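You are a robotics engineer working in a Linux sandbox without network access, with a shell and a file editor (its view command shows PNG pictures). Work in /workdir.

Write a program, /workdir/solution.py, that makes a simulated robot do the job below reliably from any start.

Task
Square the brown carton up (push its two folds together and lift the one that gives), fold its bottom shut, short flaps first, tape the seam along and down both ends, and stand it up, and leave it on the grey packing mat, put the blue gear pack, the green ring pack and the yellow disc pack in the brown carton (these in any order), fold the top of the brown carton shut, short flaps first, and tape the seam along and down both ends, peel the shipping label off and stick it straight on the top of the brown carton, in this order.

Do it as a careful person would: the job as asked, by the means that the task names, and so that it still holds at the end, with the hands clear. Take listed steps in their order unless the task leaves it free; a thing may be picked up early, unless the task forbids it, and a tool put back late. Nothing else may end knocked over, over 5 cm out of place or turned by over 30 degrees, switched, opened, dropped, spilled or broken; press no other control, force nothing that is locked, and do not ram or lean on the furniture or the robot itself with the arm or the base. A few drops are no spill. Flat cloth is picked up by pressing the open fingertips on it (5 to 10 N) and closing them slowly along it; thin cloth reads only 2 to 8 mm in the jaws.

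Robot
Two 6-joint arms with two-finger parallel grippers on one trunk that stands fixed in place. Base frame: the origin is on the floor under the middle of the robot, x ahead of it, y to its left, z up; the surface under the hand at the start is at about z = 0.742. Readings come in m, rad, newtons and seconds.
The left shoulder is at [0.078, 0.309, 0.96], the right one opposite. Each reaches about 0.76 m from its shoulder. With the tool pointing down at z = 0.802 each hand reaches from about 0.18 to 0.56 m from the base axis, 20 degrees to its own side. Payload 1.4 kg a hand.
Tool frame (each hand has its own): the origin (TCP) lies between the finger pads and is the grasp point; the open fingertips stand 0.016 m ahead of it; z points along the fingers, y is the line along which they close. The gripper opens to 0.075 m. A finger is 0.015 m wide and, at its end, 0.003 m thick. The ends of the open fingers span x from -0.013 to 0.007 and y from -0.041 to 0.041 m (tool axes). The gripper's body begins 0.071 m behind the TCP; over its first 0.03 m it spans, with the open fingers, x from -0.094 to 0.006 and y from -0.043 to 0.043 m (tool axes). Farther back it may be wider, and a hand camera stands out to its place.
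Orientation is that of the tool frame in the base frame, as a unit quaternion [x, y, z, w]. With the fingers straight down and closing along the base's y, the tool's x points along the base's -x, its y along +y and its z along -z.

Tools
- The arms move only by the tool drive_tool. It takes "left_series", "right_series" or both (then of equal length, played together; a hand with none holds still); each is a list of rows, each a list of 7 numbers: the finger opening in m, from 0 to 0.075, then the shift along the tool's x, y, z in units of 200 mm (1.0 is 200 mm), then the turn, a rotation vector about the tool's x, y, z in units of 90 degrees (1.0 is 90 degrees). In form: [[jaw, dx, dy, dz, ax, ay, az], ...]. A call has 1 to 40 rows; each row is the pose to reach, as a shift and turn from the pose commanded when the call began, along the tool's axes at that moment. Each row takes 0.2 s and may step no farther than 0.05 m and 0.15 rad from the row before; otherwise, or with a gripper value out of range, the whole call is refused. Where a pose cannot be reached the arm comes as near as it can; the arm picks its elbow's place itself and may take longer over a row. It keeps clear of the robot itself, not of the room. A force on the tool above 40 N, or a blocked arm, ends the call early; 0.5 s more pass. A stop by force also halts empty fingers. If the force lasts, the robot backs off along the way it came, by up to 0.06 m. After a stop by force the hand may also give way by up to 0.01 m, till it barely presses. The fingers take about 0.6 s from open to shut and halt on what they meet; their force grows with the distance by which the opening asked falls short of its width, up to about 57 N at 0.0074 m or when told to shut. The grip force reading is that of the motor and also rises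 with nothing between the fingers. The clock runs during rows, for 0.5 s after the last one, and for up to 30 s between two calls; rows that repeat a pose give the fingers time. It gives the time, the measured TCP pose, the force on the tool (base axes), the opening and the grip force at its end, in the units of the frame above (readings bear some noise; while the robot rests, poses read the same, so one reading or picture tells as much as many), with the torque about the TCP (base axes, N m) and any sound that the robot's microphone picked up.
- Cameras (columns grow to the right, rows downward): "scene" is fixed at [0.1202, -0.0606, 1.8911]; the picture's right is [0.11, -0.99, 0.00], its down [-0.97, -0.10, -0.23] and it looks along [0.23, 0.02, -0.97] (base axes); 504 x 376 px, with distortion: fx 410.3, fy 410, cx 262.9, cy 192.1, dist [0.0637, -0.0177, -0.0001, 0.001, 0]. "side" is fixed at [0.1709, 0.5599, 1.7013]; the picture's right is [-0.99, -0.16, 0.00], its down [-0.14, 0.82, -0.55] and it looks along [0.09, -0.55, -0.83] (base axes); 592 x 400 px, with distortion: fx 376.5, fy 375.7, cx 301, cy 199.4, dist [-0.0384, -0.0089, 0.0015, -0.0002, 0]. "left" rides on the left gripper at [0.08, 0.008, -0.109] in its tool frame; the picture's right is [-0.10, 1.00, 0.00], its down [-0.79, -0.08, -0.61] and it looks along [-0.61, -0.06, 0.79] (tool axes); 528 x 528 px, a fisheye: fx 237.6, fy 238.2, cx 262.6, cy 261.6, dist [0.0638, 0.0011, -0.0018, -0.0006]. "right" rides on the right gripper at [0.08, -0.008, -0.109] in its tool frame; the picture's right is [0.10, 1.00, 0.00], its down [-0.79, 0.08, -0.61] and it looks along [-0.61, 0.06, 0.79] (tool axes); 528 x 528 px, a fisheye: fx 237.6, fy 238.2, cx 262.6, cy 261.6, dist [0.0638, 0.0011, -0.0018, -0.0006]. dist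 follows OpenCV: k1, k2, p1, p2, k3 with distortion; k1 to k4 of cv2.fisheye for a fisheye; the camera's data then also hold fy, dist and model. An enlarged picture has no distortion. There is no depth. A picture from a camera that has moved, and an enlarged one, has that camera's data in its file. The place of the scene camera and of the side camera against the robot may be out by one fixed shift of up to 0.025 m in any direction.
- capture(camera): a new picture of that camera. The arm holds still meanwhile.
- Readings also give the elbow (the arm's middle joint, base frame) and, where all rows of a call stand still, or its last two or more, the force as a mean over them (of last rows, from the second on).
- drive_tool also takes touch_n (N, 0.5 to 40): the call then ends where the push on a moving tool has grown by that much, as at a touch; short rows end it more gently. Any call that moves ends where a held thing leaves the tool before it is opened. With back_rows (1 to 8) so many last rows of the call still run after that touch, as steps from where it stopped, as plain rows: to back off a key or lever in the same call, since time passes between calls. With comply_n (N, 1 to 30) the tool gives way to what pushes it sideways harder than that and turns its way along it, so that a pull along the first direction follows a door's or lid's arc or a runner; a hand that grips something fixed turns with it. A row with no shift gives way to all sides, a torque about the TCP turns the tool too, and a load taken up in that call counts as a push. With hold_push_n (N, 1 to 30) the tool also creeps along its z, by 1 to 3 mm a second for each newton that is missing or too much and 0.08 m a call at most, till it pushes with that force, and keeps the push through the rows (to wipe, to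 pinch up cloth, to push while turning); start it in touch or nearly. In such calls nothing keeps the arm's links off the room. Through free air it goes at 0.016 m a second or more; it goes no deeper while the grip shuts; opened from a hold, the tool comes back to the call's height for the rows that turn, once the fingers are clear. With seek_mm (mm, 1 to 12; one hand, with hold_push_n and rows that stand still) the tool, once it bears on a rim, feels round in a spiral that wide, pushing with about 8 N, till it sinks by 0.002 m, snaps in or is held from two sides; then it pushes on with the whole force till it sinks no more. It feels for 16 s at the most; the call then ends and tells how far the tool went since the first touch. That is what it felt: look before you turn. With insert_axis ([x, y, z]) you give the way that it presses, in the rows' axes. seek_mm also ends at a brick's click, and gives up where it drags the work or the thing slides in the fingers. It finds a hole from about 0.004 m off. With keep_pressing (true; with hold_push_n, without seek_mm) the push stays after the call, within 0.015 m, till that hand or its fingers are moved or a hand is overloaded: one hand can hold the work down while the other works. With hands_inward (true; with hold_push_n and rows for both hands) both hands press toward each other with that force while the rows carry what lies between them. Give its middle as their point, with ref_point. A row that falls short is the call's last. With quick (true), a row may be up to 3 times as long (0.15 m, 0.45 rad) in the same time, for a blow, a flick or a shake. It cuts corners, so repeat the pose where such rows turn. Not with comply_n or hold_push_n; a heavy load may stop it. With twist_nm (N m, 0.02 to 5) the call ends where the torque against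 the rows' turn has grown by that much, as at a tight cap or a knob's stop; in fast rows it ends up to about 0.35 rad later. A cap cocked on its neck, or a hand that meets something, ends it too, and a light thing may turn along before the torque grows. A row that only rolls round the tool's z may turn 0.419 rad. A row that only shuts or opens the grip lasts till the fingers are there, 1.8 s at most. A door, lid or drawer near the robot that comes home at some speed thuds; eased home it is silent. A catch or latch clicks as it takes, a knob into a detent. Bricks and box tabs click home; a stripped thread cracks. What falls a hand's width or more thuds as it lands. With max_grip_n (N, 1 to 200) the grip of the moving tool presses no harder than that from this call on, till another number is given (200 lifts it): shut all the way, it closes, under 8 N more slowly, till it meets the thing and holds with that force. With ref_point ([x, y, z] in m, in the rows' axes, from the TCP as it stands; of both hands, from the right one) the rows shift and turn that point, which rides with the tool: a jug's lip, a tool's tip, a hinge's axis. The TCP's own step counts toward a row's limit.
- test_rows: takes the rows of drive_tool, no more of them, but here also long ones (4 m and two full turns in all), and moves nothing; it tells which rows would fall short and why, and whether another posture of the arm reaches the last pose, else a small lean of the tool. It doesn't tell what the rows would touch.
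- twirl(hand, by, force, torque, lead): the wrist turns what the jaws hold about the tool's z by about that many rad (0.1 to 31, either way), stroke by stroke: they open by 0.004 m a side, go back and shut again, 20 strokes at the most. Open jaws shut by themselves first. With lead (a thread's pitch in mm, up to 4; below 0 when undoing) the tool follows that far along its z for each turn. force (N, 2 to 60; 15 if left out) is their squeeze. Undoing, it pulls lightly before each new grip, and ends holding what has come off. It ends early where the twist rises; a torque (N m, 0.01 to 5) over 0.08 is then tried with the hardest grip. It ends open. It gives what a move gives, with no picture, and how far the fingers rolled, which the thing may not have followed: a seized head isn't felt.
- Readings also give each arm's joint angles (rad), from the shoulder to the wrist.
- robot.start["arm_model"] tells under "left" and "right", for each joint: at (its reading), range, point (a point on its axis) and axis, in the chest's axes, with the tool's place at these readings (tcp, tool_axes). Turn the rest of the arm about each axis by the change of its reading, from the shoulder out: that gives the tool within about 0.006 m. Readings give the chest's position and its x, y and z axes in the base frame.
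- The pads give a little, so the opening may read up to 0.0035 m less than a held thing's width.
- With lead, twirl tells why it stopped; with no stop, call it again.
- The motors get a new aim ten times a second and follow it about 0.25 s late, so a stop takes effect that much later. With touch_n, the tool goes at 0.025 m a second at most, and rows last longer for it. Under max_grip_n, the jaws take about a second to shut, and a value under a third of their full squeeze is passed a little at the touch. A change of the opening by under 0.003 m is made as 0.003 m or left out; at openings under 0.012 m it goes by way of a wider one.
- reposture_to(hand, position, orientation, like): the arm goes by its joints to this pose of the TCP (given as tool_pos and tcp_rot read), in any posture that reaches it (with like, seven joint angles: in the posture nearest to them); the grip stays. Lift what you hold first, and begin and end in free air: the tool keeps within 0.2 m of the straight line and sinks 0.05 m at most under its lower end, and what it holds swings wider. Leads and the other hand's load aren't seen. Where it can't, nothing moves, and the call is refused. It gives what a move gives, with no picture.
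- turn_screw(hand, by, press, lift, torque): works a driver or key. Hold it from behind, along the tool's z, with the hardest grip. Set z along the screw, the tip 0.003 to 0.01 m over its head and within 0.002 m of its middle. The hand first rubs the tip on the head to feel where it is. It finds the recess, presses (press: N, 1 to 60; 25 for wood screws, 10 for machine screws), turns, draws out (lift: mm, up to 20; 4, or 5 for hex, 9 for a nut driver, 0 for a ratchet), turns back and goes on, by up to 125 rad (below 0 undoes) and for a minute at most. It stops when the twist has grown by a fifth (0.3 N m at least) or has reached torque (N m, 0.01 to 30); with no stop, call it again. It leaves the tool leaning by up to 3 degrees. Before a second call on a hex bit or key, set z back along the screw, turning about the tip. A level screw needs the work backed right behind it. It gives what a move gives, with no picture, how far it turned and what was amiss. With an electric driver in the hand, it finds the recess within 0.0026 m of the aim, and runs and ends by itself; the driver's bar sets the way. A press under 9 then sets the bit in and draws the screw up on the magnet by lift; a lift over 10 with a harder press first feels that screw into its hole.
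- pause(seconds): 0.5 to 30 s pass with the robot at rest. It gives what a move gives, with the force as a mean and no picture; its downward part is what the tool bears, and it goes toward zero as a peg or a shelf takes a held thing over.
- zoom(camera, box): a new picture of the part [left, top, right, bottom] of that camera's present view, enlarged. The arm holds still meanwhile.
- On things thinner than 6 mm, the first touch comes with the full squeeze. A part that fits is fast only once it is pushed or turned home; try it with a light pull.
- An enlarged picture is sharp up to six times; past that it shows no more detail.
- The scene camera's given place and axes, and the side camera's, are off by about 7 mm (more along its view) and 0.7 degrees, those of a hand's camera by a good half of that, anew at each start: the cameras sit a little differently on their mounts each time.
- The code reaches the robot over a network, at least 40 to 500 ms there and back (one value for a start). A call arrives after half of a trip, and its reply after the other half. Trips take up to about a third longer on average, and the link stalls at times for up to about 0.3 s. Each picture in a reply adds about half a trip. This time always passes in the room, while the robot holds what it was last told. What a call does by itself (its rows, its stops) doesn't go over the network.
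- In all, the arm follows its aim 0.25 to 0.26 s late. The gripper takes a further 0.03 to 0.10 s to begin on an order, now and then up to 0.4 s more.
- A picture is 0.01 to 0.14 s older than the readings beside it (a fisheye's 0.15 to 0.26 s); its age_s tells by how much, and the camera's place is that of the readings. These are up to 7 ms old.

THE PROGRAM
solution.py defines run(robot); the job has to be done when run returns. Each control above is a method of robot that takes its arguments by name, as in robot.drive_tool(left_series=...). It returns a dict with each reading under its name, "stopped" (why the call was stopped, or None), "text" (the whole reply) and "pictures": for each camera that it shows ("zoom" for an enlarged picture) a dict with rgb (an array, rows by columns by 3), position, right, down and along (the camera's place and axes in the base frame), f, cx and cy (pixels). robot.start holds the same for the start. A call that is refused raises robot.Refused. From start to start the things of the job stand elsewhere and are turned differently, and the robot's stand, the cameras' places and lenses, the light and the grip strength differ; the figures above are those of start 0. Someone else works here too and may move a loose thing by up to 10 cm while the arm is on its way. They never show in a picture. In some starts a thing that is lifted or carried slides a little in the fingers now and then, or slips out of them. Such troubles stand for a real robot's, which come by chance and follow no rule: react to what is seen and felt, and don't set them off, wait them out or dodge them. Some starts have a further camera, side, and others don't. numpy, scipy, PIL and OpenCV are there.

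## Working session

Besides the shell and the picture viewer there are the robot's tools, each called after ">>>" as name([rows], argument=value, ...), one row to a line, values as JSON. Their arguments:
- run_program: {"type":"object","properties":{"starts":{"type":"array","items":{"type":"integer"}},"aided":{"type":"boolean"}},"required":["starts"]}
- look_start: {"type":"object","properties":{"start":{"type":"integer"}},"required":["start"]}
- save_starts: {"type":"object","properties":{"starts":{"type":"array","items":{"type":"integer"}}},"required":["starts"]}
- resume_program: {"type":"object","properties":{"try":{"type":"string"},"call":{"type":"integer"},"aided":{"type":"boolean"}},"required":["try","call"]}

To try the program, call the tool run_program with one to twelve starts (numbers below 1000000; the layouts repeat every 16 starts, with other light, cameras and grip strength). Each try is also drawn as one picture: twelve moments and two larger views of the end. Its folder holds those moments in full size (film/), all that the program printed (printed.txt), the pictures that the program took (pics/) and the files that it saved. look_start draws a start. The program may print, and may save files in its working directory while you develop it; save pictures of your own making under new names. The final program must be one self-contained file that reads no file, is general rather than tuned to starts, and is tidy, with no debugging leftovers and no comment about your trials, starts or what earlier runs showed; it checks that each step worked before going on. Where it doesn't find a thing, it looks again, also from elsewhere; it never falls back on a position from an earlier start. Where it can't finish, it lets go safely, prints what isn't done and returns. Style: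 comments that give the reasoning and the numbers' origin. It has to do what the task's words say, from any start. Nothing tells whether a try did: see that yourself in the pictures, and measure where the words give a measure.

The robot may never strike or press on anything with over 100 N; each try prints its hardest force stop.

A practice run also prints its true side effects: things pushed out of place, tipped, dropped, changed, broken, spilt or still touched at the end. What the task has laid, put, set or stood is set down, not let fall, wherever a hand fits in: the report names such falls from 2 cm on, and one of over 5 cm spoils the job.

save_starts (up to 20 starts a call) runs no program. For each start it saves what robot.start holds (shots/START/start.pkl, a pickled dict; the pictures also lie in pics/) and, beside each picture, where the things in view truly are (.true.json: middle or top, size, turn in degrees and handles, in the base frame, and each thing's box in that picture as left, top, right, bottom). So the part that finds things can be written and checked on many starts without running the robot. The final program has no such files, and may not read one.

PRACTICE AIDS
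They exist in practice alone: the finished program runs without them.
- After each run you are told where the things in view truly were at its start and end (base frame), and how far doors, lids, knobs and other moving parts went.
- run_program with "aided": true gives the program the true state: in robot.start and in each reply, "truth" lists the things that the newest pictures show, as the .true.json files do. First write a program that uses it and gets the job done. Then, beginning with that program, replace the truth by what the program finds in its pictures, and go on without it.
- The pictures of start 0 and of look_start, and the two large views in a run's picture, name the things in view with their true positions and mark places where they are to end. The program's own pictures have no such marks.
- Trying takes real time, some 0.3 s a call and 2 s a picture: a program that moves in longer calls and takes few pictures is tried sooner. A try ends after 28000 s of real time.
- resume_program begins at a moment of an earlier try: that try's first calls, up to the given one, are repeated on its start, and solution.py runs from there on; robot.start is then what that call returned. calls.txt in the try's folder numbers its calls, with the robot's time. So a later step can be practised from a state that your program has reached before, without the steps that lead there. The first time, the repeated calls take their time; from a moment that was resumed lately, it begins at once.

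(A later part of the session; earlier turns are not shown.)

```bash
cd /workdir; sed -n 140,246p prog/p5_carton.py; sed -n 1,300p prog/p4_things.py
```

```text
    for arm in right, left:
        check_carton(rig, arm, carton)
    rig.settle(left, pin[1], step=0.012)
    rig.shift(left, place(pin[2]) - place(pin[1]), step=0.004)
    rig.move({left: shifted(pin[2], -Z * 0.002)}, {left: 2 * wall[:3, 1] - 8 * Z}, least=4, rest=1)
    rig.settle(right, lift[1], step=0.012)
    pushes = pushes @ axes(wall).T
    pinned(rig, carton, wall, 0)  #dev
    rig.move({right: lift[2:6]}, {right: pushes[:4]}, step=0.005, rest=1)
    pinned(rig, carton, wall, angles[3])  #dev
    rig.move({right: lift[6:]}, {right: pushes[4:]}, step=0.008, rest=6)
    watch(rig, right, left)  #dev
    back = [k for k in range(13, -1, -1) if angles[k] > 65]
    rig.move({right: lift[2:][back]}, {right: 0 * Z}, step=0.012)
    rig.move({left: [pin[2], pin[0]], right: [right.aim, shifted(right.aim, wall[:3, 0] * 0.03)]},
             {left: np.zeros((2, 3))}, least=2)
    carton.pose = shifted(carton.pose, wall[:3, 0] * WIDTH / 2 * (cosd(84) - cosd(shear)))
    carton.form = carton.posed(shear=84).form


def stand_up(rig, carton, goal):
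    """The right hand pinches the upper long flap, carries the lying carton to the goal and swings it up onto its
    far end. The wrist can't make the whole quarter turn, so the hand begins ahead of the flap. In the air the
    carton's weight bends that flap by some 11 degrees; it lands on its front edge and is tipped upright on that."""
    arm = rig.right
    edge = vec(0, -WIDTH / 2 - THICK, -LONG_CREASE - (THICK / 2 if carton.form[5] > 45 else FLAP))
    angles, lifts = vec(0, 15, 35, 55, 70, 70, 80, 90), vec(0, 0.02, 0.035, 0.035, 0.03, 0, 0, 0)
    edges = blend(carton.foot @ pose(-Y * edge[2]), goal @ pose(Y * edge[1]), vec(0, 0.05, 0.4, 0.8, 1, 1, 1, 1)[:, None])
    poses = edges @ pose(np.outer(lifts, Z), turn(X, 90 - angles)) @ pose(-edge)
    crease = vec(WIDTH / 2 * cosd(carton.form[0]), WIDTH / 2 + THICK / 2, LONG_CREASE)
    level = carton.pose @ pose(crease, turn(X, carton.form[3]))

    def make(along, height, swing, ahead, behind, side):
        grips = pose(np.c_[along, 0 * along, height], turn(Y, swing) @ turn(Z, (side > 0) * 180) @ DOWN)
        leads = (np.outer(ahead, (1, 0.8, 0.4, 0, 0, 0, 0, 0)) - np.outer(behind, (0, 0, 0, 0, 0, 0, 0.4, 1))
                 + (0, 3, 8, 12, 11, 8, 3, 0))
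        ways = poses @ pose(crease, turn(X, -leads)) @ grips[:, None]
        first, back = pose(place(level @ grips), axes(ways[:, 0])), (FLAP + 0.026 - height)[:, None]
        return [np.concatenate([shifted(first, back * level[:3, 2])[:, None], first[:, None], ways,
                                shifted(ways[:, -1], back * (Z - 0.5 * goal[:3, 1]))[:, None]], 1)]

    way, = rig.plan(arm, "stand the carton up", make,
                    [(-0.05, 0.01, 0.07), (0.03, 0.042, 0.055), (-25, 0, 45), (15, 22, 32), (0, 2, 14), (-1, 1)],
                    {0: {}, 1: {"but": ()}, 3: {}, 6: {}, 9: {}, 10: {}}, gap=0.06, but=["carton"], beside=FAR_AWAY)
    arm.point = 0 * Z
    rig.park(rig.left)
    rig.travel(arm, way[0], 0.06)
    check_carton(rig, arm, carton)
    pinch(rig, arm, way)
    rig.move({arm: way[2:7]}, step=0.012, rest=2)
    watch(rig, arm)  #dev
    rig.move({arm: way[7:-1]}, step=0.008, rest=2)
    watch(rig, arm)  #dev
    rig.set_jaw(arm, 0.04)
    rig.move({arm: way[-1]})
    carton.lay(*place(goal)[:2], heading(goal[:3, 0]), True)


def roll_over(rig, carton, goal):
    """Two fingertips squeeze the end walls of the half-shut carton at its centre of mass, 0.012 m toward its open
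    end. They lift it and turn a quarter turn with it, its top away from the robot; their pads' friction is enough to
    take it along."""
    axle = pose(carry(carton.pose, (0.012 if carton.form[5] > 45 else -0.012) * Z), turn(Z, wrap(carton.yaw + 90, 180) - 90))
    corners = carry(inverse(axle), carton.corners())
    # The wrists can't make the whole turn; the mat tips the carton through the last 15 degrees.
    frames = blend(axle, goal, np.linspace(0, 1, 5)[:, None]) @ pose(0 * Z, turn(X, -np.linspace(0, 75, 5)))
    frames[:, 2, 3] = MAT_Z + 0.014 - (axes(frames) @ corners.T)[:, 2].min(1)
    frames = np.array([axle, *frames, frames[-1]])
    frames[-1, 2, 3] = MAT_Z - 0.004 + corners[:, 1].max()

    def grip(arm):
        inward = -MIRROR[arm.name] * X
        walls, normals = frames @ pose(-inward * (LENGTH / 2 + THICK)), axes(frames) @ inward
        first, last = (shifted(walls[k], 0.02 * Z - 0.03 * normals[k]) for k in (0, -1))
        track = np.array([first, *walls, last])

        def make(ahead, tilt, roll):
            R = turn(X, ahead) @ attitude(heading(inward), tilt, roll)
            points = leading(R, inward)
            return only(gripping(R, inward) & (inward @ R[..., 2].T > 0.55), track @ holding(0 * Z, R, points)[:, None]), points

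        checks = {k: {"touched": [(frames[np.clip(k - 1, 0, 6)], vec(LENGTH / 2 + THICK, 0.125, 0.125))]}
                  for k in (0, 1, 2, 4, 6, 7, 8)}
        return *rig.plan(arm, "roll the carton over", make, [(20, 65, 110), (33, 42, 50), (-180, 180)], checks,
                         gap=0, but=["carton"], beside=FAR_AWAY), normals

    def lead(part, squeeze, **options):
        rig.move({arm: way[1:-1][part] for arm, (way, _, _) in grips.items()},
                 {arm: squeeze * (inward[part] + 0.1 * Z) for arm, (_, _, inward) in grips.items()}, **options)
        swung(rig)  #dev
        # Without the carton between them, the soft arms close in by 0.03 m.
        return norm(rig.left.where() - rig.right.where()) > LENGTH - 0.01

    grips = {arm: grip(arm) for arm in rig.arms}
    for arm, (way, arm.point, inward) in grips.items():
        rig.travel(arm, way[0], 0)
        check_carton(rig, arm, carton)
        rig.settle(arm, shifted(way[1], -0.008 * inward[0]), 0.002, step=0.012)
    lead(0, 1, step=0.004)
    held = (lead(0, 6, least=3, rest=1) and lead(1, 6, step=0.008) and lead(slice(2, 6), 6, least=5, rest=1)
            and lead(6, 6, step=0.006, rest=2))
    rig.move({arm: arm.aim for arm in grips}, dict.fromkeys(grips, 0 * Z), least=3)
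    rig.move({arm: shifted(arm.aim, place(way[-1]) - place(way[-2])) for arm, (way, _, _) in grips.items()}, step=0.01)
    vars(carton).update(vars(carton.tumbled()[2 if carton.standing else 0]))
    carton.lay(*place(goal)[:2], heading(goal[:3, 0]), carton.standing)
    if not held:
        raise Mishap("the carton has slipped")
# ---------------------------------------------------------------------------------------------------------
# The things of the job, as sets of boxes that are fitted to the pictures
# ---------------------------------------------------------------------------------------------------------
def cast(eye, points, frames, halves):
    """Where the rays from the eye through the points enter each box: 1 is at the point, inf is a miss."""
    turned = np.swapaxes(axes(frames), -1, -2).astype(np.float32)
    start = turned @ (eye - place(frames))[..., None].astype(np.float32)
    pace = 1 / (turned @ (points - eye).T.astype(np.float32) + 1e-9)
    middle, reach = -start * pace, halves[:, :, None].astype(np.float32) * np.abs(pace)
    enter, leave = (middle - reach).max(-2), (middle + reach).min(-2)
    return np.where((enter < leave) & (enter > 0), enter, np.float32(np.inf))


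def box_edges(halves, spacing):
    """Points along the edges of boxes: the box's number, the place, the direction, and both faces' normals."""
    rows = []
    for part, half in enumerate(halves):
        for k, i, j in itertools.product(range(3), (-1, 1), (-1, 1)):
            along, one, two = np.roll(np.eye(3), -k, 0) * vec(1, i, j)[:, None]
            count = int(2 * half[k] / spacing)
            rows += [np.r_[part, (one + two + along * u) * half, along, one, two]
                     for u in (np.arange(count) + 0.5) / max(count, 1) * 2 - 1]
    rows = np.array(rows)
    return (rows[:, 0].astype(int), *np.split(rows[:, 1:], 4, 1))


class Thing:
    """A rigid thing. `parts` are its boxes: colour, pose in the thing's frame, half sizes. `unseen` are more
    boxes, which count only for keeping clear; `spheres` stand for it while it is carried."""

    def __init__(self, name, parts, rest_z, spacing=0.006, unseen=(), mass=0, spheres=None):
        self.name, self.rest_z, self.unseen, self.mass, self.spheres = name, rest_z, unseen, mass, spheres
        self.colours, self.local, self.halves = (np.array(column) for column in zip(*parts))
        self.edges = box_edges(self.halves, spacing)
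        self.pose, self.form = None, np.zeros(0)        # `form` holds the angles of what can move in it
        self.share = 0                                  # of its outline that fitted at the last look

    def layout(self, form):
        return self.local

    def frames(self, x):
        """The poses of its boxes, for a twist from where it is thought to be, followed by a form."""
        return nudged(self.pose, x[..., :6])[..., None, :, :] @ self.layout(x[..., 6:])

    def boxes(self):
        return list(zip(self.pose @ self.layout(self.form), self.halves)) + [
            (self.pose @ frame, half) for frame, half in self.unseen]

    def corners(self):
        signs = np.array(list(itertools.product((-1, 1), repeat=3)))
        return np.vstack([carry(frame, signs * half) for frame, half in self.boxes()])

    def outline(self, view, frames):
        """The visible edges beyond which the camera sees the room, another colour or something well behind."""
        part, local, along, one, two = self.edges
        eye, R = place(view.frame), axes(frames)[part]
        points, first, second = (np.einsum("nij,nj->ni", R, v) for v in (local, one, two))
        points += place(frames)[part]
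        rim = ((eye - points) * first).sum(1) * ((eye - points) * second).sum(1) < 0
        part, local, along, one, two, points, first, second = (
            column[rim] for column in (*self.edges, points, first, second))
        inside, outside = (cast(eye, points + way * (first + second), frames, self.halves) for way in (-5e-4, 5e-4))
        distance = norm(points - eye)
        alone = np.isinf(outside.min(0)) | (self.colours[outside.argmin(0)] != self.colours[part])
        keep = ((1 - inside.min(0)) * distance < 0.004) & (alone | ((outside.min(0) - 1) * distance > 0.015))
        colours, alone = self.colours[part[keep]], alone[keep]

        def accept(log_inside, log_outside):
            good = np.zeros(log_inside.shape[:-1], bool)
            for colour in set(colours):
                mine = colours == colour
                good[mine] = view.coloured(log_inside[mine], colour, pale=True) & ~(
                    alone[mine, None] & view.coloured(log_outside[mine], colour))
            return good

        return part[keep], local[keep], along[keep], (one + two)[keep], accept

    def likeness(self, views, spread, rng):
        """A score for guesses: the rays through the thing that show its colour, less those that don't."""
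        corners = self.corners()
        points = rng.uniform(corners.min(0) - spread - 0.015, corners.max(0) + spread + 0.015, (300, 3))
        shown = [np.array([view.shows(points, colour) for colour in self.colours]) for view in views]
        rays = np.arange(len(points))
        most = max(sum((s[0] > 0).sum() for s in shown), 20)

        def score(guesses):
            total = 0
            for view, colours in zip(views, shown):
                depth = cast(place(view.frame), points, self.frames(guesses), self.halves)
                total = total + (colours[depth.argmin(-2), rays] * np.isfinite(depth.min(-2))).sum(-1)
            return total / most

        return lambda guesses: np.concatenate([score(g) for g in np.array_split(guesses, len(guesses) // 100 + 1)])

    def fit(self, views, sd, counts=(), reaches=(6, 4, 3, 2), pivot=None):
        """Corrects pose and form, which may be off by about `sd` (a twist about its origin or a `pivot`, then the
        form's angles). With `counts` a rough search by its colour comes first."""
        x = mean = np.r_[np.zeros(6), self.form]
        modes = np.diag(sd)
        modes[3:6, :3] = 0 if pivot is None else np.cross(modes[3:6, 3:6], place(self.pose) - pivot)
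        cov, rng = modes.T @ modes, np.random.default_rng(0)
        if counts:
            x = search(self.likeness(views, 1.5 * sd[:3], rng), mean, cov, counts, rng)
        x, _, self.share = refine(views, self.frames, self.outline, x, mean, cov, reaches)
        self.pose, self.form = nudged(self.pose, x[:6]), x[6:]
        return self.share

    def merit(self, views):
        """How well the last fit explains the pictures; a true one gives 0.7 or more as a rule."""
        return self.share

    def spots(self, views, mat):
        """The places on the table where most pictures show its colour, at about the height of its middle; the
        likeliest first."""
        points = carry(mat, np.moveaxis(np.mgrid[-0.2:0.3:0.008, -0.56:0.6:0.008, 0:1], 0, -1)[:, :, 0])
        points[..., 2] = self.rest_z
        votes = np.array([view.shows(points, self.colours[0]) for view in views])
        agreed = np.where(votes > 0, votes, 1.5 * votes).sum(0) / (np.abs(votes).sum(0) + 1 + len(views) / 8)
        size = max(np.sort(self.halves[0])[1] / 0.008, 2)
        agreed = ndimage.gaussian_filter(np.maximum(agreed, 0), 0.7 * size)
        peaks = (agreed == ndimage.maximum_filter(agreed, int(3 * size))) & (agreed > max(0.05, agreed.max() / 4))
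        return points[peaks][np.argsort(-agreed[peaks])[:3]]


def on_table(shift, yaw):
    """The doubt of a pose on the table; its height and tilt are known but for errors of the cameras."""
    return np.r_[shift, shift, 0.0015, np.radians([0.5, 0.5, yaw])]


def nearest_views(views, point, count):
    return sorted((view for view in views if view.sees(point)), key=lambda v: norm(place(v.frame) - point))[:count]


# Sizes of the packs, the gun and the feeder were measured in pictures.
PACK_SIZES = {"blue": vec(0.092, 0.048, 0.028), "green": vec(0.094, 0.048, 0.03), "yellow": vec(0.05, 0.05, 0.028)}
PACK_MASSES = {"blue": 0.35, "green": 0.3, "yellow": 0.2}       # weighed in the hand, like the gun
# The gun's frame: x from the handle to the head, y away from the roller's side, z along the roll's axis.
ROLL, ROLLER, HANDLE = vec(0.0368, 0.009, 0.001), vec(0.1415, -0.0505, 0), vec(-0.087, -0.018, 0)
# The feeder's frame: the label sticks out toward -y.
LABEL_HALF, LABEL_PLACE = vec(0.036, 0.023, 0.0003), vec(0, -0.06, 0.038)


def new_pack(colour):
    size = PACK_SIZES[colour]
    end = (size[0] - size[1]) / 2 * X
    return Thing(colour + " pack", [(colour, np.eye(4), size / 2)], TABLE_Z + size[2] / 2, 0.004,
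                 mass=PACK_MASSES[colour], spheres=beads(-end, end, 3, 0.028))


def new_gun():
    roll = [("orange", pose(ROLL, turn(Z, angle)), vec(0.053, 0.0106, 0.024)) for angle in np.arange(8) * 22.5]
    spheres = np.vstack([np.c_[ROLL + turn(Z, np.arange(6) * 60) @ X * 0.028, np.full(6, 0.029)],
                         beads(HANDLE - X * 0.055, HANDLE + X * 0.055, 5, 0.017),
                         *(beads(ROLLER + Z * z, vec(0.1, -0.025, z), 3, 0.015) for z in (-0.016, 0.016))])
    return Thing("gun", roll + [("red", pose(HANDLE), vec(0.064, 0.0095, 0.0155))], TABLE_Z + 0.029,
                 unseen=[(pose((0.12, -0.04, 0)), vec(0.033, 0.023, 0.029))], mass=0.38, spheres=spheres)


def new_feeder():
    parts = [("dark", np.eye(4), vec(0.06, 0.059, 0.0375)), ("white", pose(LABEL_PLACE), LABEL_HALF)]
    return Thing("feeder", parts, TABLE_Z + 0.0375, 0.004)


# The carton, measured in pictures: length and width between its creases, thickness, and the flaps' length.
# The long flaps' creases lie 4 mm farther out than those of the short ones.
LENGTH, WIDTH, THICK, FLAP = 0.22, 0.15, 0.0035, 0.075
LONG_CREASE, SHORT_CREASE = 0.0505, 0.0466
FRICTION = 0.5      # of card on the mat, or under a pack
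FORM = "shear", "front", "right", "back", "left"


class Carton(Thing):
    """Its frame has x along its length and z toward the end that is being worked on. That end points up when
    the carton stands, and toward the flat pose's -y when it lies. The form holds the angle between its walls
    (90 when square), then the fold of the four flaps of that end and of the far end (0 open, 90 shut), in the
    order front (-y), right (+x), back, left."""

    def __init__(self):
        lengths, creases = (LENGTH, WIDTH) * 2, (LONG_CREASE, SHORT_CREASE) * 2
        walls = [vec(length, THICK, 2 * crease) / 2 for length, crease in zip(lengths, creases)]
        flaps = [vec(length - 0.007, THICK, FLAP) / 2 for length in lengths]
        super().__init__("carton", [("card", np.eye(4), half) for half in walls + flaps + flaps], MAT_Z, 0.008)
        self.form, self.standing = np.r_[2.0, np.zeros(8)], False

    def layout(self, form):
        shear, none = form[..., 0], 0 * form[..., 0]
        side = np.stack([cosd(shear), sind(shear), none], -1) * WIDTH / 2
        # A lying carton rests on its front wall, so its middle sinks as it shears.
        middle = np.stack([none, (sind(shear) - 1) * WIDTH / 2 * (not self.standing), none], -1)
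        walls = np.stack([pose(middle + offset, turn(Z, angle)) for offset, angle in (
            (-side, none), (X * LENGTH / 2, shear), (side, none + 180), (-X * LENGTH / 2, shear + 180))], -3)
        walls = walls @ pose(-Y * THICK / 2)
        creases = np.outer((LONG_CREASE, SHORT_CREASE) * 2, Z)
        near = walls @ pose(creases, turn(X, -form[..., 1:5])) @ pose(Z * FLAP / 2)
        far = walls @ pose(-creases, turn(X, form[..., 5:9])) @ pose(-Z * FLAP / 2)
        return np.concatenate([walls, near, far], -3)

    def posed(self, pose=None, **angles):
        """A copy that stands otherwise; `angles` may name shear, front, right, back and left."""
        other = copy.copy(self)
        other.pose = self.pose if pose is None else pose
        other.form = np.array([angles.get(name, now) for name, now in itertools.zip_longest(FORM, self.form)])
        return other

    def crease(self, flap):
        """The frame of a flap's crease, by name: x along it, y into the carton, z along the open flap."""
        side = FORM.index(flap) - 1
        return self.pose @ self.layout(self.form)[side] @ pose(Z * self.halves[side, 2])

    def angle(self, name):
        return self.form[FORM.index(name)]

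    def scan(self, views, flap):
        """Tries every angle of a flap and keeps the one at which most edges show where they should."""
        def support(angle):
            frames = self.pose @ self.layout(self.posed(**{flap: angle}).form)
            return sum((found[0] == part).sum() - 0.5 * (sought == part).sum() for found, sought in (
                match(view, self.outline, frames, 2) for view in views))

        part, angles = 3 + FORM.index(flap), np.arange(-20, 125 if flap in ("left", "right") else 96, 2.5)
        supports = ndimage.gaussian_filter1d([support(angle) for angle in angles], 0.5)
        supports += 2 * np.exp(-((angles - self.angle(flap)) / 5) ** 2)     # a hidden flap stays as it is thought to be
        note('   scan', flap, fmt(supports - np.median(supports), 1), level=4)  #dev
        self.form = self.posed(**{flap: angles[supports.argmax()]}).form

    def tape_shows(self, views):
        """Whether the tape's colour shows along the middle of the standing carton's top, if any picture tells."""
        line = carry(self.foot, np.c_[np.linspace(-0.09, 0.09, 10), np.zeros(10), np.full(10, self.corners()[:, 2].max() - MAT_Z)])
        return sum(view.shows(line, "orange").sum() for view in views) > 0

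    def merit(self, views):
        """Wrong states share many edges with the true one, so its silhouette has to fit, too. Only the tape tells
        which end of a half-shut carton is up."""
        corners = self.corners()
        points = np.random.default_rng(0).uniform(corners.min(0) - (0.04, 0.04, 0), corners.max(0) + 0.04, (2000, 3))
        frames, both, either = self.pose @ self.layout(self.form), 0, 1
        for view in views:
            hit = np.isfinite(cast(place(view.frame), points, frames, self.halves).min(0))
            shown = np.where(hit, np.maximum(*(view.shows(points, colour) for colour in ("card", "orange"))), view.shows(points, "card"))
            both, either = both + (hit & (shown > 0)).sum(), either + (hit & (shown < 0) | (shown > 0)).sum()
        upside_down = self.standing and self.form[1] < 20 and self.tape_shows(views)
        return self.share - 2 * max(0.9 - both / either, 0) - 0.3 * upside_down

    def half_turned(self):
        """The same carton, with front and back, and right and left, named the other way round."""
        other = self.posed(self.pose @ pose(0 * Z, turn(Z, 180)))
        other.form = self.form[[0, 3, 4, 1, 2, 7, 8, 5, 6]]
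        return other

    def turned_over(self):
        """The same carton, worked on at its other end. It has yet to be laid somewhere."""
        other = copy.copy(self)
        other.form = np.r_[180 - self.form[0], self.form[[7, 6, 5, 8, 3, 2, 1, 4]]]
        return other

    def tumbled(self):
        """How the half-shut carton may come to rest near its place: on either end, or on a long wall."""
        shut_up, open_up = (self.turned_over(), self) if self.form[5] > 45 else (self, self.turned_over())
        states = [copy.copy(state) for state in (shut_up, open_up, open_up, open_up)]
        for state, yaw, standing in zip(states, (0, 0, 0, 180), (True, True, False, False)):
            state.lay(*place(self.pose)[:2], wrap(self.yaw + 90, 180) - 90 + yaw, standing)
        return states

    def lay(self, x, y, yaw, standing):
        """Thinks of it as resting on the mat there."""
        self.standing = standing
        height = LONG_CREASE + (THICK / 2 if self.form[5] > 45 else FLAP) if standing else WIDTH / 2 + THICK
        self.pose = flat_pose(x, y, yaw, MAT_Z + height) @ pose(0 * Z, turn(X, 0 if standing else 90))

    @property
    def yaw(self):
        return heading(self.pose[:3, 0])

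    @property
    def foot(self):
        """The flat pose on the mat under its middle."""
        return flat_pose(*place(self.pose)[:2], self.yaw, MAT_Z)


def find_anywhere(thing, views, mat, good=0.55):
    """Finds a thing that rests on the table, wherever and however it is turned. Its colour tells about where
    it is; the likeliest turns are then fitted one by one, till the share `good` of its outline fits."""
    rng, fits, form = np.random.default_rng(0), [(0, thing.pose, thing.form)], thing.form
    # The carton's ends look much alike, so once it is known it isn't thought to have swapped them.
    yaw, span = (thing.yaw, math.pi) if isinstance(thing, Carton) and thing.pose is not None else (0, 2 * math.pi)
    for point in thing.spots(views, mat):
        near = nearest_views(views, point, 4)
        if not near or fits[-1][0] > good:
            continue
        thing.pose, thing.form = pose(point), form
        if isinstance(thing, Carton):
            thing.lay(*point[:2], yaw, thing.standing)
        size, start = np.ptp(thing.corners(), axis=0).max(), thing.pose
        guesses = np.tile(np.r_[np.zeros(6), form], (8, 120, 1))
        guesses[..., 5] = (np.arange(-4, 4)[:, None] + rng.random((8, 120))) * span / 8
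        guesses[..., :3] = rng.normal(0, 0.008 + 0.1 * size, (8, 120, 3)) * (1, 1, 0) - spin(
            Z, guesses[..., 5]) @ (place(thing.local[0]) * (1, 1, 0))
        scores = thing.likeness(near, size * vec(0.3, 0.3, 0), rng)(np.vstack(guesses)).reshape(8, -1)
        for sector in np.argsort(-scores.max(1)):
            thing.pose, thing.form = nudged(start, guesses[sector, scores[sector].argmax(), :6]), form
```

```bash
cd /workdir; sed -n 300,445p prog/p4_things.py; cat tmp/d6.py
```

```text
            thing.pose, thing.form = nudged(start, guesses[sector, scores[sector].argmax(), :6]), form
            thing.fit(near, np.r_[on_table(0.015, 12), np.full(len(form), 0.5)], (300, 120, 120))
            fits.append((thing.share, thing.pose, thing.form))
            if thing.share > good:
                break
    thing.share, thing.pose, thing.form = max(fits, key=lambda fit: fit[0])
    return thing.share


def face_flat_right(carton, views):
    """A flat carton's outline is the same after a half turn, but the dark slots between its upper flaps lie off
    its middle, toward the left fold."""
    darkness = []
    for way in (1, -1):
        lines = np.array([[(way * (WIDTH - LENGTH) / 2 + x, side * y, 0.011) for x in np.arange(-6, 7) * 0.002]
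                          for side in (-1, 1) for y in np.arange(0.06, 0.12, 0.01)])
        points = carry(carton.foot, lines)
        dips = [(np.median(log, -1) - log.min(-1))[view.sees(points).all(-1)]
                for view in views for log in [view.sample(view.log[..., 1], view.project(points))]]
        darkness.append(np.concatenate(dips + [[0]]).mean())
    note('   slots', fmt(darkness, 1, 2), level=2)  #dev
    if darkness[1] > darkness[0]:
        carton.lay(*place(carton.pose)[:2], carton.yaw + 180, False)
        carton.fit(views, np.r_[on_table(0.004, 2), np.full(9, 0.5)])


def look_from(rig, arm, points, distance=(0.22, 0.42), elevation=(35, 80), avoid=()):
    """Takes the hand by a short way to where its camera shows the points and much of the mat's outline, and
    takes a picture. It keeps away from the places of the views `avoid`."""
    for farther in (0, 0.08, 0.2):
        tools, share = viewpoints(rig, arm, points, np.add(distance, farther), np.subtract(elevation, (50 * farther, 0)))
        if len(tools) > 3:
            break
    else:
        raise Mishap(f"the {arm.name} camera finds no place to look from")
    way = norm((arm.joints(tools)[0] - arm.joints(arm.aim)[0]) * (1, 1, 1, 0.6, 0.6, 0.4))
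    merit = 4 * share + in_sight(arm, tools, carry(rig.mat, MAT_POINTS[::6])) - 0.5 * way
    for view in avoid:
        merit -= np.exp(-(norm(carry(tools, camera_place(arm.name)) - place(view.frame)) / 0.15) ** 2)
    rig.travel(arm, tools[merit.argmax()])
    arm.idle = True
    return take_view(rig, arm)


def see(rig, thing, arms, shift=0.008, yaw=4, form=(), scan=(), others=()):
    """Looks at a thing with the cameras of these arms and corrects its pose, which may be off by about so much
    (m, degrees), and its form. The flaps named in `scan` may have any angle, and `others` are further states in
    which it may be. If none of them fits there, they are sought farther off, at last all over the table."""
    size, guesses, seen = np.ptp(thing.corners(), axis=0).max(), [thing, *others], []
    for attempt in range(3):
        for arm in arms:
            seen.append(look_from(rig, arm, guesses[0].corners(), (0.12 + 0.35 * size, 0.22 + 0.7 * size), avoid=seen))
        views, fits = seen[-len(arms):], []
        for effort in range(3):
            for trial in map(copy.copy, guesses):
                if effort == 2:
                    find_anywhere(trial, views, rig.mat)
                sd = np.r_[on_table(shift + 0.035 * (effort == 1), yaw + 10 * (effort == 1)), form]
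                trial.fit(views, sd, (1000, 400, 400, 400) * (effort == 1), (10, 7, 5, 3, 2))
                flaps = FORM[1:] if scan and effort else scan
                for flap in flaps:
                    trial.scan(views, flap)
                if flaps:
                    trial.fit(views, np.r_[on_table(0.003, 2), np.full(9, 2)], reaches=(3, 2))
                fits.append((trial.merit(views), trial))
            merit, best = max(fits, key=lambda fit: fit[0])
            note('   fits', fmt([f for f, _ in fits], 1, 2), level=2 - (effort > 0))  #dev
            if merit > 0.66 - 0.04 * effort - 0.06 * attempt:
                report(rig, best, views, (thing.pose, thing.form))  #dev
                vars(thing).update(vars(best))
                return views
        for arm in rig.arms:
            around = carry(rig.mat, MAT_POINTS[::4] - 0.25 * MIRROR[arm.name] * Y)
            seen.append(look_from(rig, arm, around, (0.3, 0.55), avoid=seen))
        guesses = sorted(map(copy.copy, guesses), key=lambda guess: -find_anywhere(guess, seen, rig.mat))
    raise Mishap(f"the {thing.name} is not to be seen")


def confirm(rig, arm, thing):
    """A last look from where the hand waits, since someone may have moved the thing meanwhile. Gives the small
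    correction by which the hand's way has to be moved."""
    view, before = take_view(rig, arm), (thing.pose, thing.form)
    thing.fit([view], np.r_[on_table(0.004, 2), np.full(len(thing.form), 1)], reaches=(12, 8, 5, 3))
    report(rig, thing, [view], before)  #dev
    if thing.share < 0.25 or norm(place(thing.pose) - place(before[0])) > 0.012:
        thing.pose, thing.form = before
        raise Mishap(f"the {thing.name} is no longer where it was")
    return thing.pose @ inverse(before[0])


# ---------------------------------------------------------------------------------------------------------
# Picking up and setting down
# ---------------------------------------------------------------------------------------------------------
def hovering(T, height=0.06):
    return shifted(T, height * Z)


def pick_up(rig, arm, thing, grip, opening, width, squeeze=200):
    """Takes a thing at the tool pose `grip`, where it is `width` thick, and lifts it a little."""
    arm.point = TIP
    rig.travel(arm, hovering(grip), opening)
    grip = confirm(rig, arm, thing) @ grip
    rig.settle(arm, hovering(grip, 0.035), 0.002)
    rig.settle(arm, grip, 0.002, step=0.012)
    rig.set_jaw(arm, 0, max_grip_n=squeeze)
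    if abs(arm.gap - width) > 0.006:
        rig.set_jaw(arm, opening)
        rig.move({arm: hovering(grip)})
        raise Mishap(f"the {thing.name} wasn't caught")
    rig.things.remove(thing)
    arm.held, arm.load, arm.source = thing, inverse(arm.pose) @ thing.pose, (thing.pose, opening)
    rig.move({arm: hovering(grip, 0.04)}, step=0.012, rest=1)
    see_held(rig, arm)


def see_held(rig, arm):
    """Corrects how the load sits in the hand: it sinks round the fingers' pads and may slide between them."""
    thing, view = arm.held, take_view(rig, arm)
    view.frame, thing.pose = view.mount, arm.load
    before = arm.load, thing.form  #dev
    thing.fit([view], np.r_[0.004, 0.002, 0.002, np.radians([0.5, 4, 1])], reaches=(24, 16, 10, 6, 4, 3), pivot=0 * Z)
    report(rig, thing, [view], before)  #dev
    if thing.share > 0.3:
        arm.load = thing.pose
    thing.pose = arm.pose @ arm.load


def set_down(rig, arm, goal, opening, above=0):
    """Lowers the load from just over its goal till it rests there (or is so much above), and draws the hand up."""
    thing, arm.point = arm.held, place(arm.load)
    T = hovering(goal, above) @ inverse(arm.load)
    rig.settle(arm, hovering(T, 0.012), 0.002, step=0.012)
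    rig.move({arm: shifted(arm.aim, -0.013 * Z)}, step=0.004)
    arm.held = None
    rig.things.append(thing)
    rig.move({arm: arm.aim}, least=2, rest=1)
    thing.pose = flat_pose(*place(arm.pose @ arm.load)[:2], heading((arm.pose @ arm.load)[:3, 0]), place(goal)[2])
    rig.set_jaw(arm, opening)
    rig.move({arm: hovering(arm.aim)}, step=0.015)
    arm.idle = True


def put_back(rig, arm):
    rig.travel(arm, hovering(arm.source[0]) @ inverse(arm.load))
    see_held(rig, arm)
    set_down(rig, arm, *arm.source)
exec(open('/workdir/cal/replay.py').read())
import re
SPY[0]=None
def prof(v,c,side):
    g=np.mgrid[0.01:0.071:0.01,-0.064:0.065:0.004]
    P=carry(c.pose,np.stack([0*g[0]+side*(LENGTH/2+THICK),g[1],LONG_CREASE-g[0]],-1))
    n=side*c.pose[:3,0]; cosv=unit(place(v.frame)-P.mean((0,1)))@n
    if cosv<.2 or v.sees(P).mean()<.8: return
    log=v.sample(v.log,v.project(P)); t=v.tint(log); y=np.abs(g[1][0])
    d=np.median(t[:,y<.014],1)-np.median(t[:,y>.038],1); b=np.median(log[:,y<.014,1],1)-np.median(log[:,y>.038,1],1)
    return '%s cos%.1f d%.2f '%('rl'[side<0],cosv,norm(place(v.frame)-P.mean((0,1))))+fmt(d.sum(-1),100)+fmt(b,100)
def top(v,c):
    g=np.mgrid[-0.1:0.101:0.025,-0.064:0.065:0.004]
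    P=carry(c.pose,np.stack([g[0],g[1],0*g[0]+LONG_CREASE+THICK/2],-1)); t=v.tint(v.sample(v.log,v.project(P))); y=np.abs(g[1][0])
    return fmt((np.median(t[:,y<.014],1)-np.median(t[:,y>.038],1)).sum(-1),100)
for s in (17,20,21,22,34,39):
    for f in sorted(glob.glob('/workdir/runs/102_start%d/look_*.pkl'%s),key=lambda f:int(f.split('_')[-1][:-4])):
        d=undump(f); c=d['thing']
        if c.name!='carton' or not c.standing or min(c.form[1],c.form[3])<25: continue
        o=[p for v in map(unpack_view,d['views']) for side in (1,-1) for p in [prof(v,c,side)] if p]
        if o or c.form[1]>70: print(s,f.split('_')[-1][:-4],'%.0f'%c.form[1],*o, top(unpack_view(d['views'][0]),c) if c.form[1]>70 else '')
```

```bash
cd /workdir; for s in 20 21 39; do echo "--- $s"; grep -n -E '^==|Trouble|no rip|>>' runs/102_start$s/log.txt | cut -c1-170 | awk '/fold the front bottom/{p=1} p' | head -48; done
```

```text
--- 20
119:== fold the front bottom flap at call 345, t 676, real 961
128:   no rip wall 1
129:   no rip wall 1
130:   no rip wall 1
131:   no rip wall 2
132:   no rip wall 2
133:   no rip wall 2
134:   no rip wall 3
135:   no rip wall 3
136:   no rip wall 3
137:Trouble with the step 'tape the bottom': the tape doesn't take.
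150:   no rip wall 2
151:   no rip wall 2
152:   no rip wall 2
153:Trouble with the step 'tape the bottom': the tape doesn't take.
154:   >> 473 ['heard: snap']
167:   no rip wall 2
168:   no rip wall 2
169:   no rip wall 2
170:Trouble with the step 'tape the bottom': the tape doesn't take.
171:   >> 525 ['heard: snap']
184:   no rip wall 2
185:   no rip wall 2
186:   no rip wall 2
187:Trouble with the step 'tape the bottom': the tape doesn't take.
188:   >> 588 ['heard: snap']
201:   no rip wall 2
202:   no rip wall 2
203:   no rip wall 2
204:Trouble with the step 'tape the bottom': the tape doesn't take.
205:   >> 649 ['heard: snap']
--- 21
59:== fold the front bottom flap at call 309, t 583, real 807
68:   no rip wall 3
69:   no rip wall 3
70:   no rip wall 3
71:Trouble with the step 'tape the bottom': the tape doesn't take.
72:   >> 368 ['heard: snap']
90:Trouble with the step 'tape the bottom': the gun is caught.
91:Trouble with the step 'tape the bottom': the right hand finds no free way.
92:Trouble with the step 'tape the bottom': the right hand finds no free way.
93:   >> 448 ['heard: snap']
94:Trouble with the step 'tape the bottom': the right hand finds no free way.
95:Trouble with the step 'tape the bottom': the right hand finds no free way.
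96:Trouble with the step 'tape the bottom': the right hand finds no free way.
97:Trouble with the step 'draw the hands clear': the right hand finds no free way.
98:Trouble with the step 'draw the hands clear': the right hand finds no free way.
99:Trouble with the step 'draw the hands clear': the right hand finds no free way.
--- 39
60:== fold the front bottom flap at call 286, t 514, real 740
69:   no rip first 1
70:   no rip first 1
71:   no rip first 1
72:   no rip first 2
73:   no rip first 2
74:   no rip first 2
75:   no rip first 3
76:   no rip first 3
77:   no rip first 3
78:   >> 363 ['heard: snap, rip']
80:   no rip far 3
81:   >> 395 ['heard: snap']
82:== tape the bottom at call 395, t 718, real 1089
84:== lay the gun aside at call 406, t 740, real 1124
107:== stand the carton up at call 442, t 791, real 1203
145:   >> 503 ['stopped in row 2 (right hand): the force on the tool passed its limit at 40 N (the readings are from after the stop); the commanded pose is now the me']
146:Trouble with the step 'put the green pack in': a move was cut short (stopped in row 2 (right hand): the force on the tool passed its limit at 40 N (the readings are f
165:== put the green pack in at call 536, t 984, real 1463
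174:   >> 586 ['stopped in row 6 (left hand): the held thing left the tool; the commanded pose is now the measured one']
175:Trouble with the step 'put the blue pack in': a move was cut short (stopped in row 6 (left hand): the held thing left the tool; the commanded pose is now the measured
181:Trouble with the step 'put the blue pack in': the right hand has no room to put the blue pack in.
188:Trouble with the step 'put the blue pack in': the right hand has no room to put the blue pack in.
217:== put the blue pack in at call 679, t 1234, real 1807
245:== put the yellow pack in at call 710, t 1289, real 1894
249:== fold the left top flap at call 737, t 1334, real 1961
253:== fold the right top flap at call 769, t 1383, real 2033
259:== fold the back top flap at call 791, t 1427, real 2101
265:== fold the front top flap at call 813, t 1475, real 2149
268:   >> 825 ['stopped in row 6 (right hand): the held thing left the tool; the commanded pose is now the measured one']
269:Trouble with the step 'tape the top': a move was cut short (stopped in row 6 (right hand): the held thing left the tool; the commanded pose is now the measured one).
278:   no rip wall 1
279:   no rip wall 1
280:   no rip wall 1
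281:   no rip wall 2
282:   no rip wall 2
283:   no rip wall 2
284:   no rip wall 3
285:   no rip wall 3
286:   no rip wall 3
287:Trouble with the step 'tape the top': the tape doesn't take.
288:   >> 898 ['stopped in row 7 (left hand): the held thing left the tool; the commanded pose is now the measured one']
289:   >> 905 ['heard: snap']
298:   >> 938 ['stopped in row 6 (left hand): the held thing left the tool; the commanded pose is now the measured one']
299:Trouble with the step 'tape the top': a move was cut short (stopped in row 6 (left hand): the held thing left the tool; the commanded pose is now the measured one).
308:   >> 982 ['stopped in row 5 (left hand): the held thing left the tool; the commanded pose is now the measured one']
309:Trouble with the step 'tape the top': a move was cut short (stopped in row 5 (left hand): the held thing left the tool; the commanded pose is now the measured one).
319:   no rip wall 1
```

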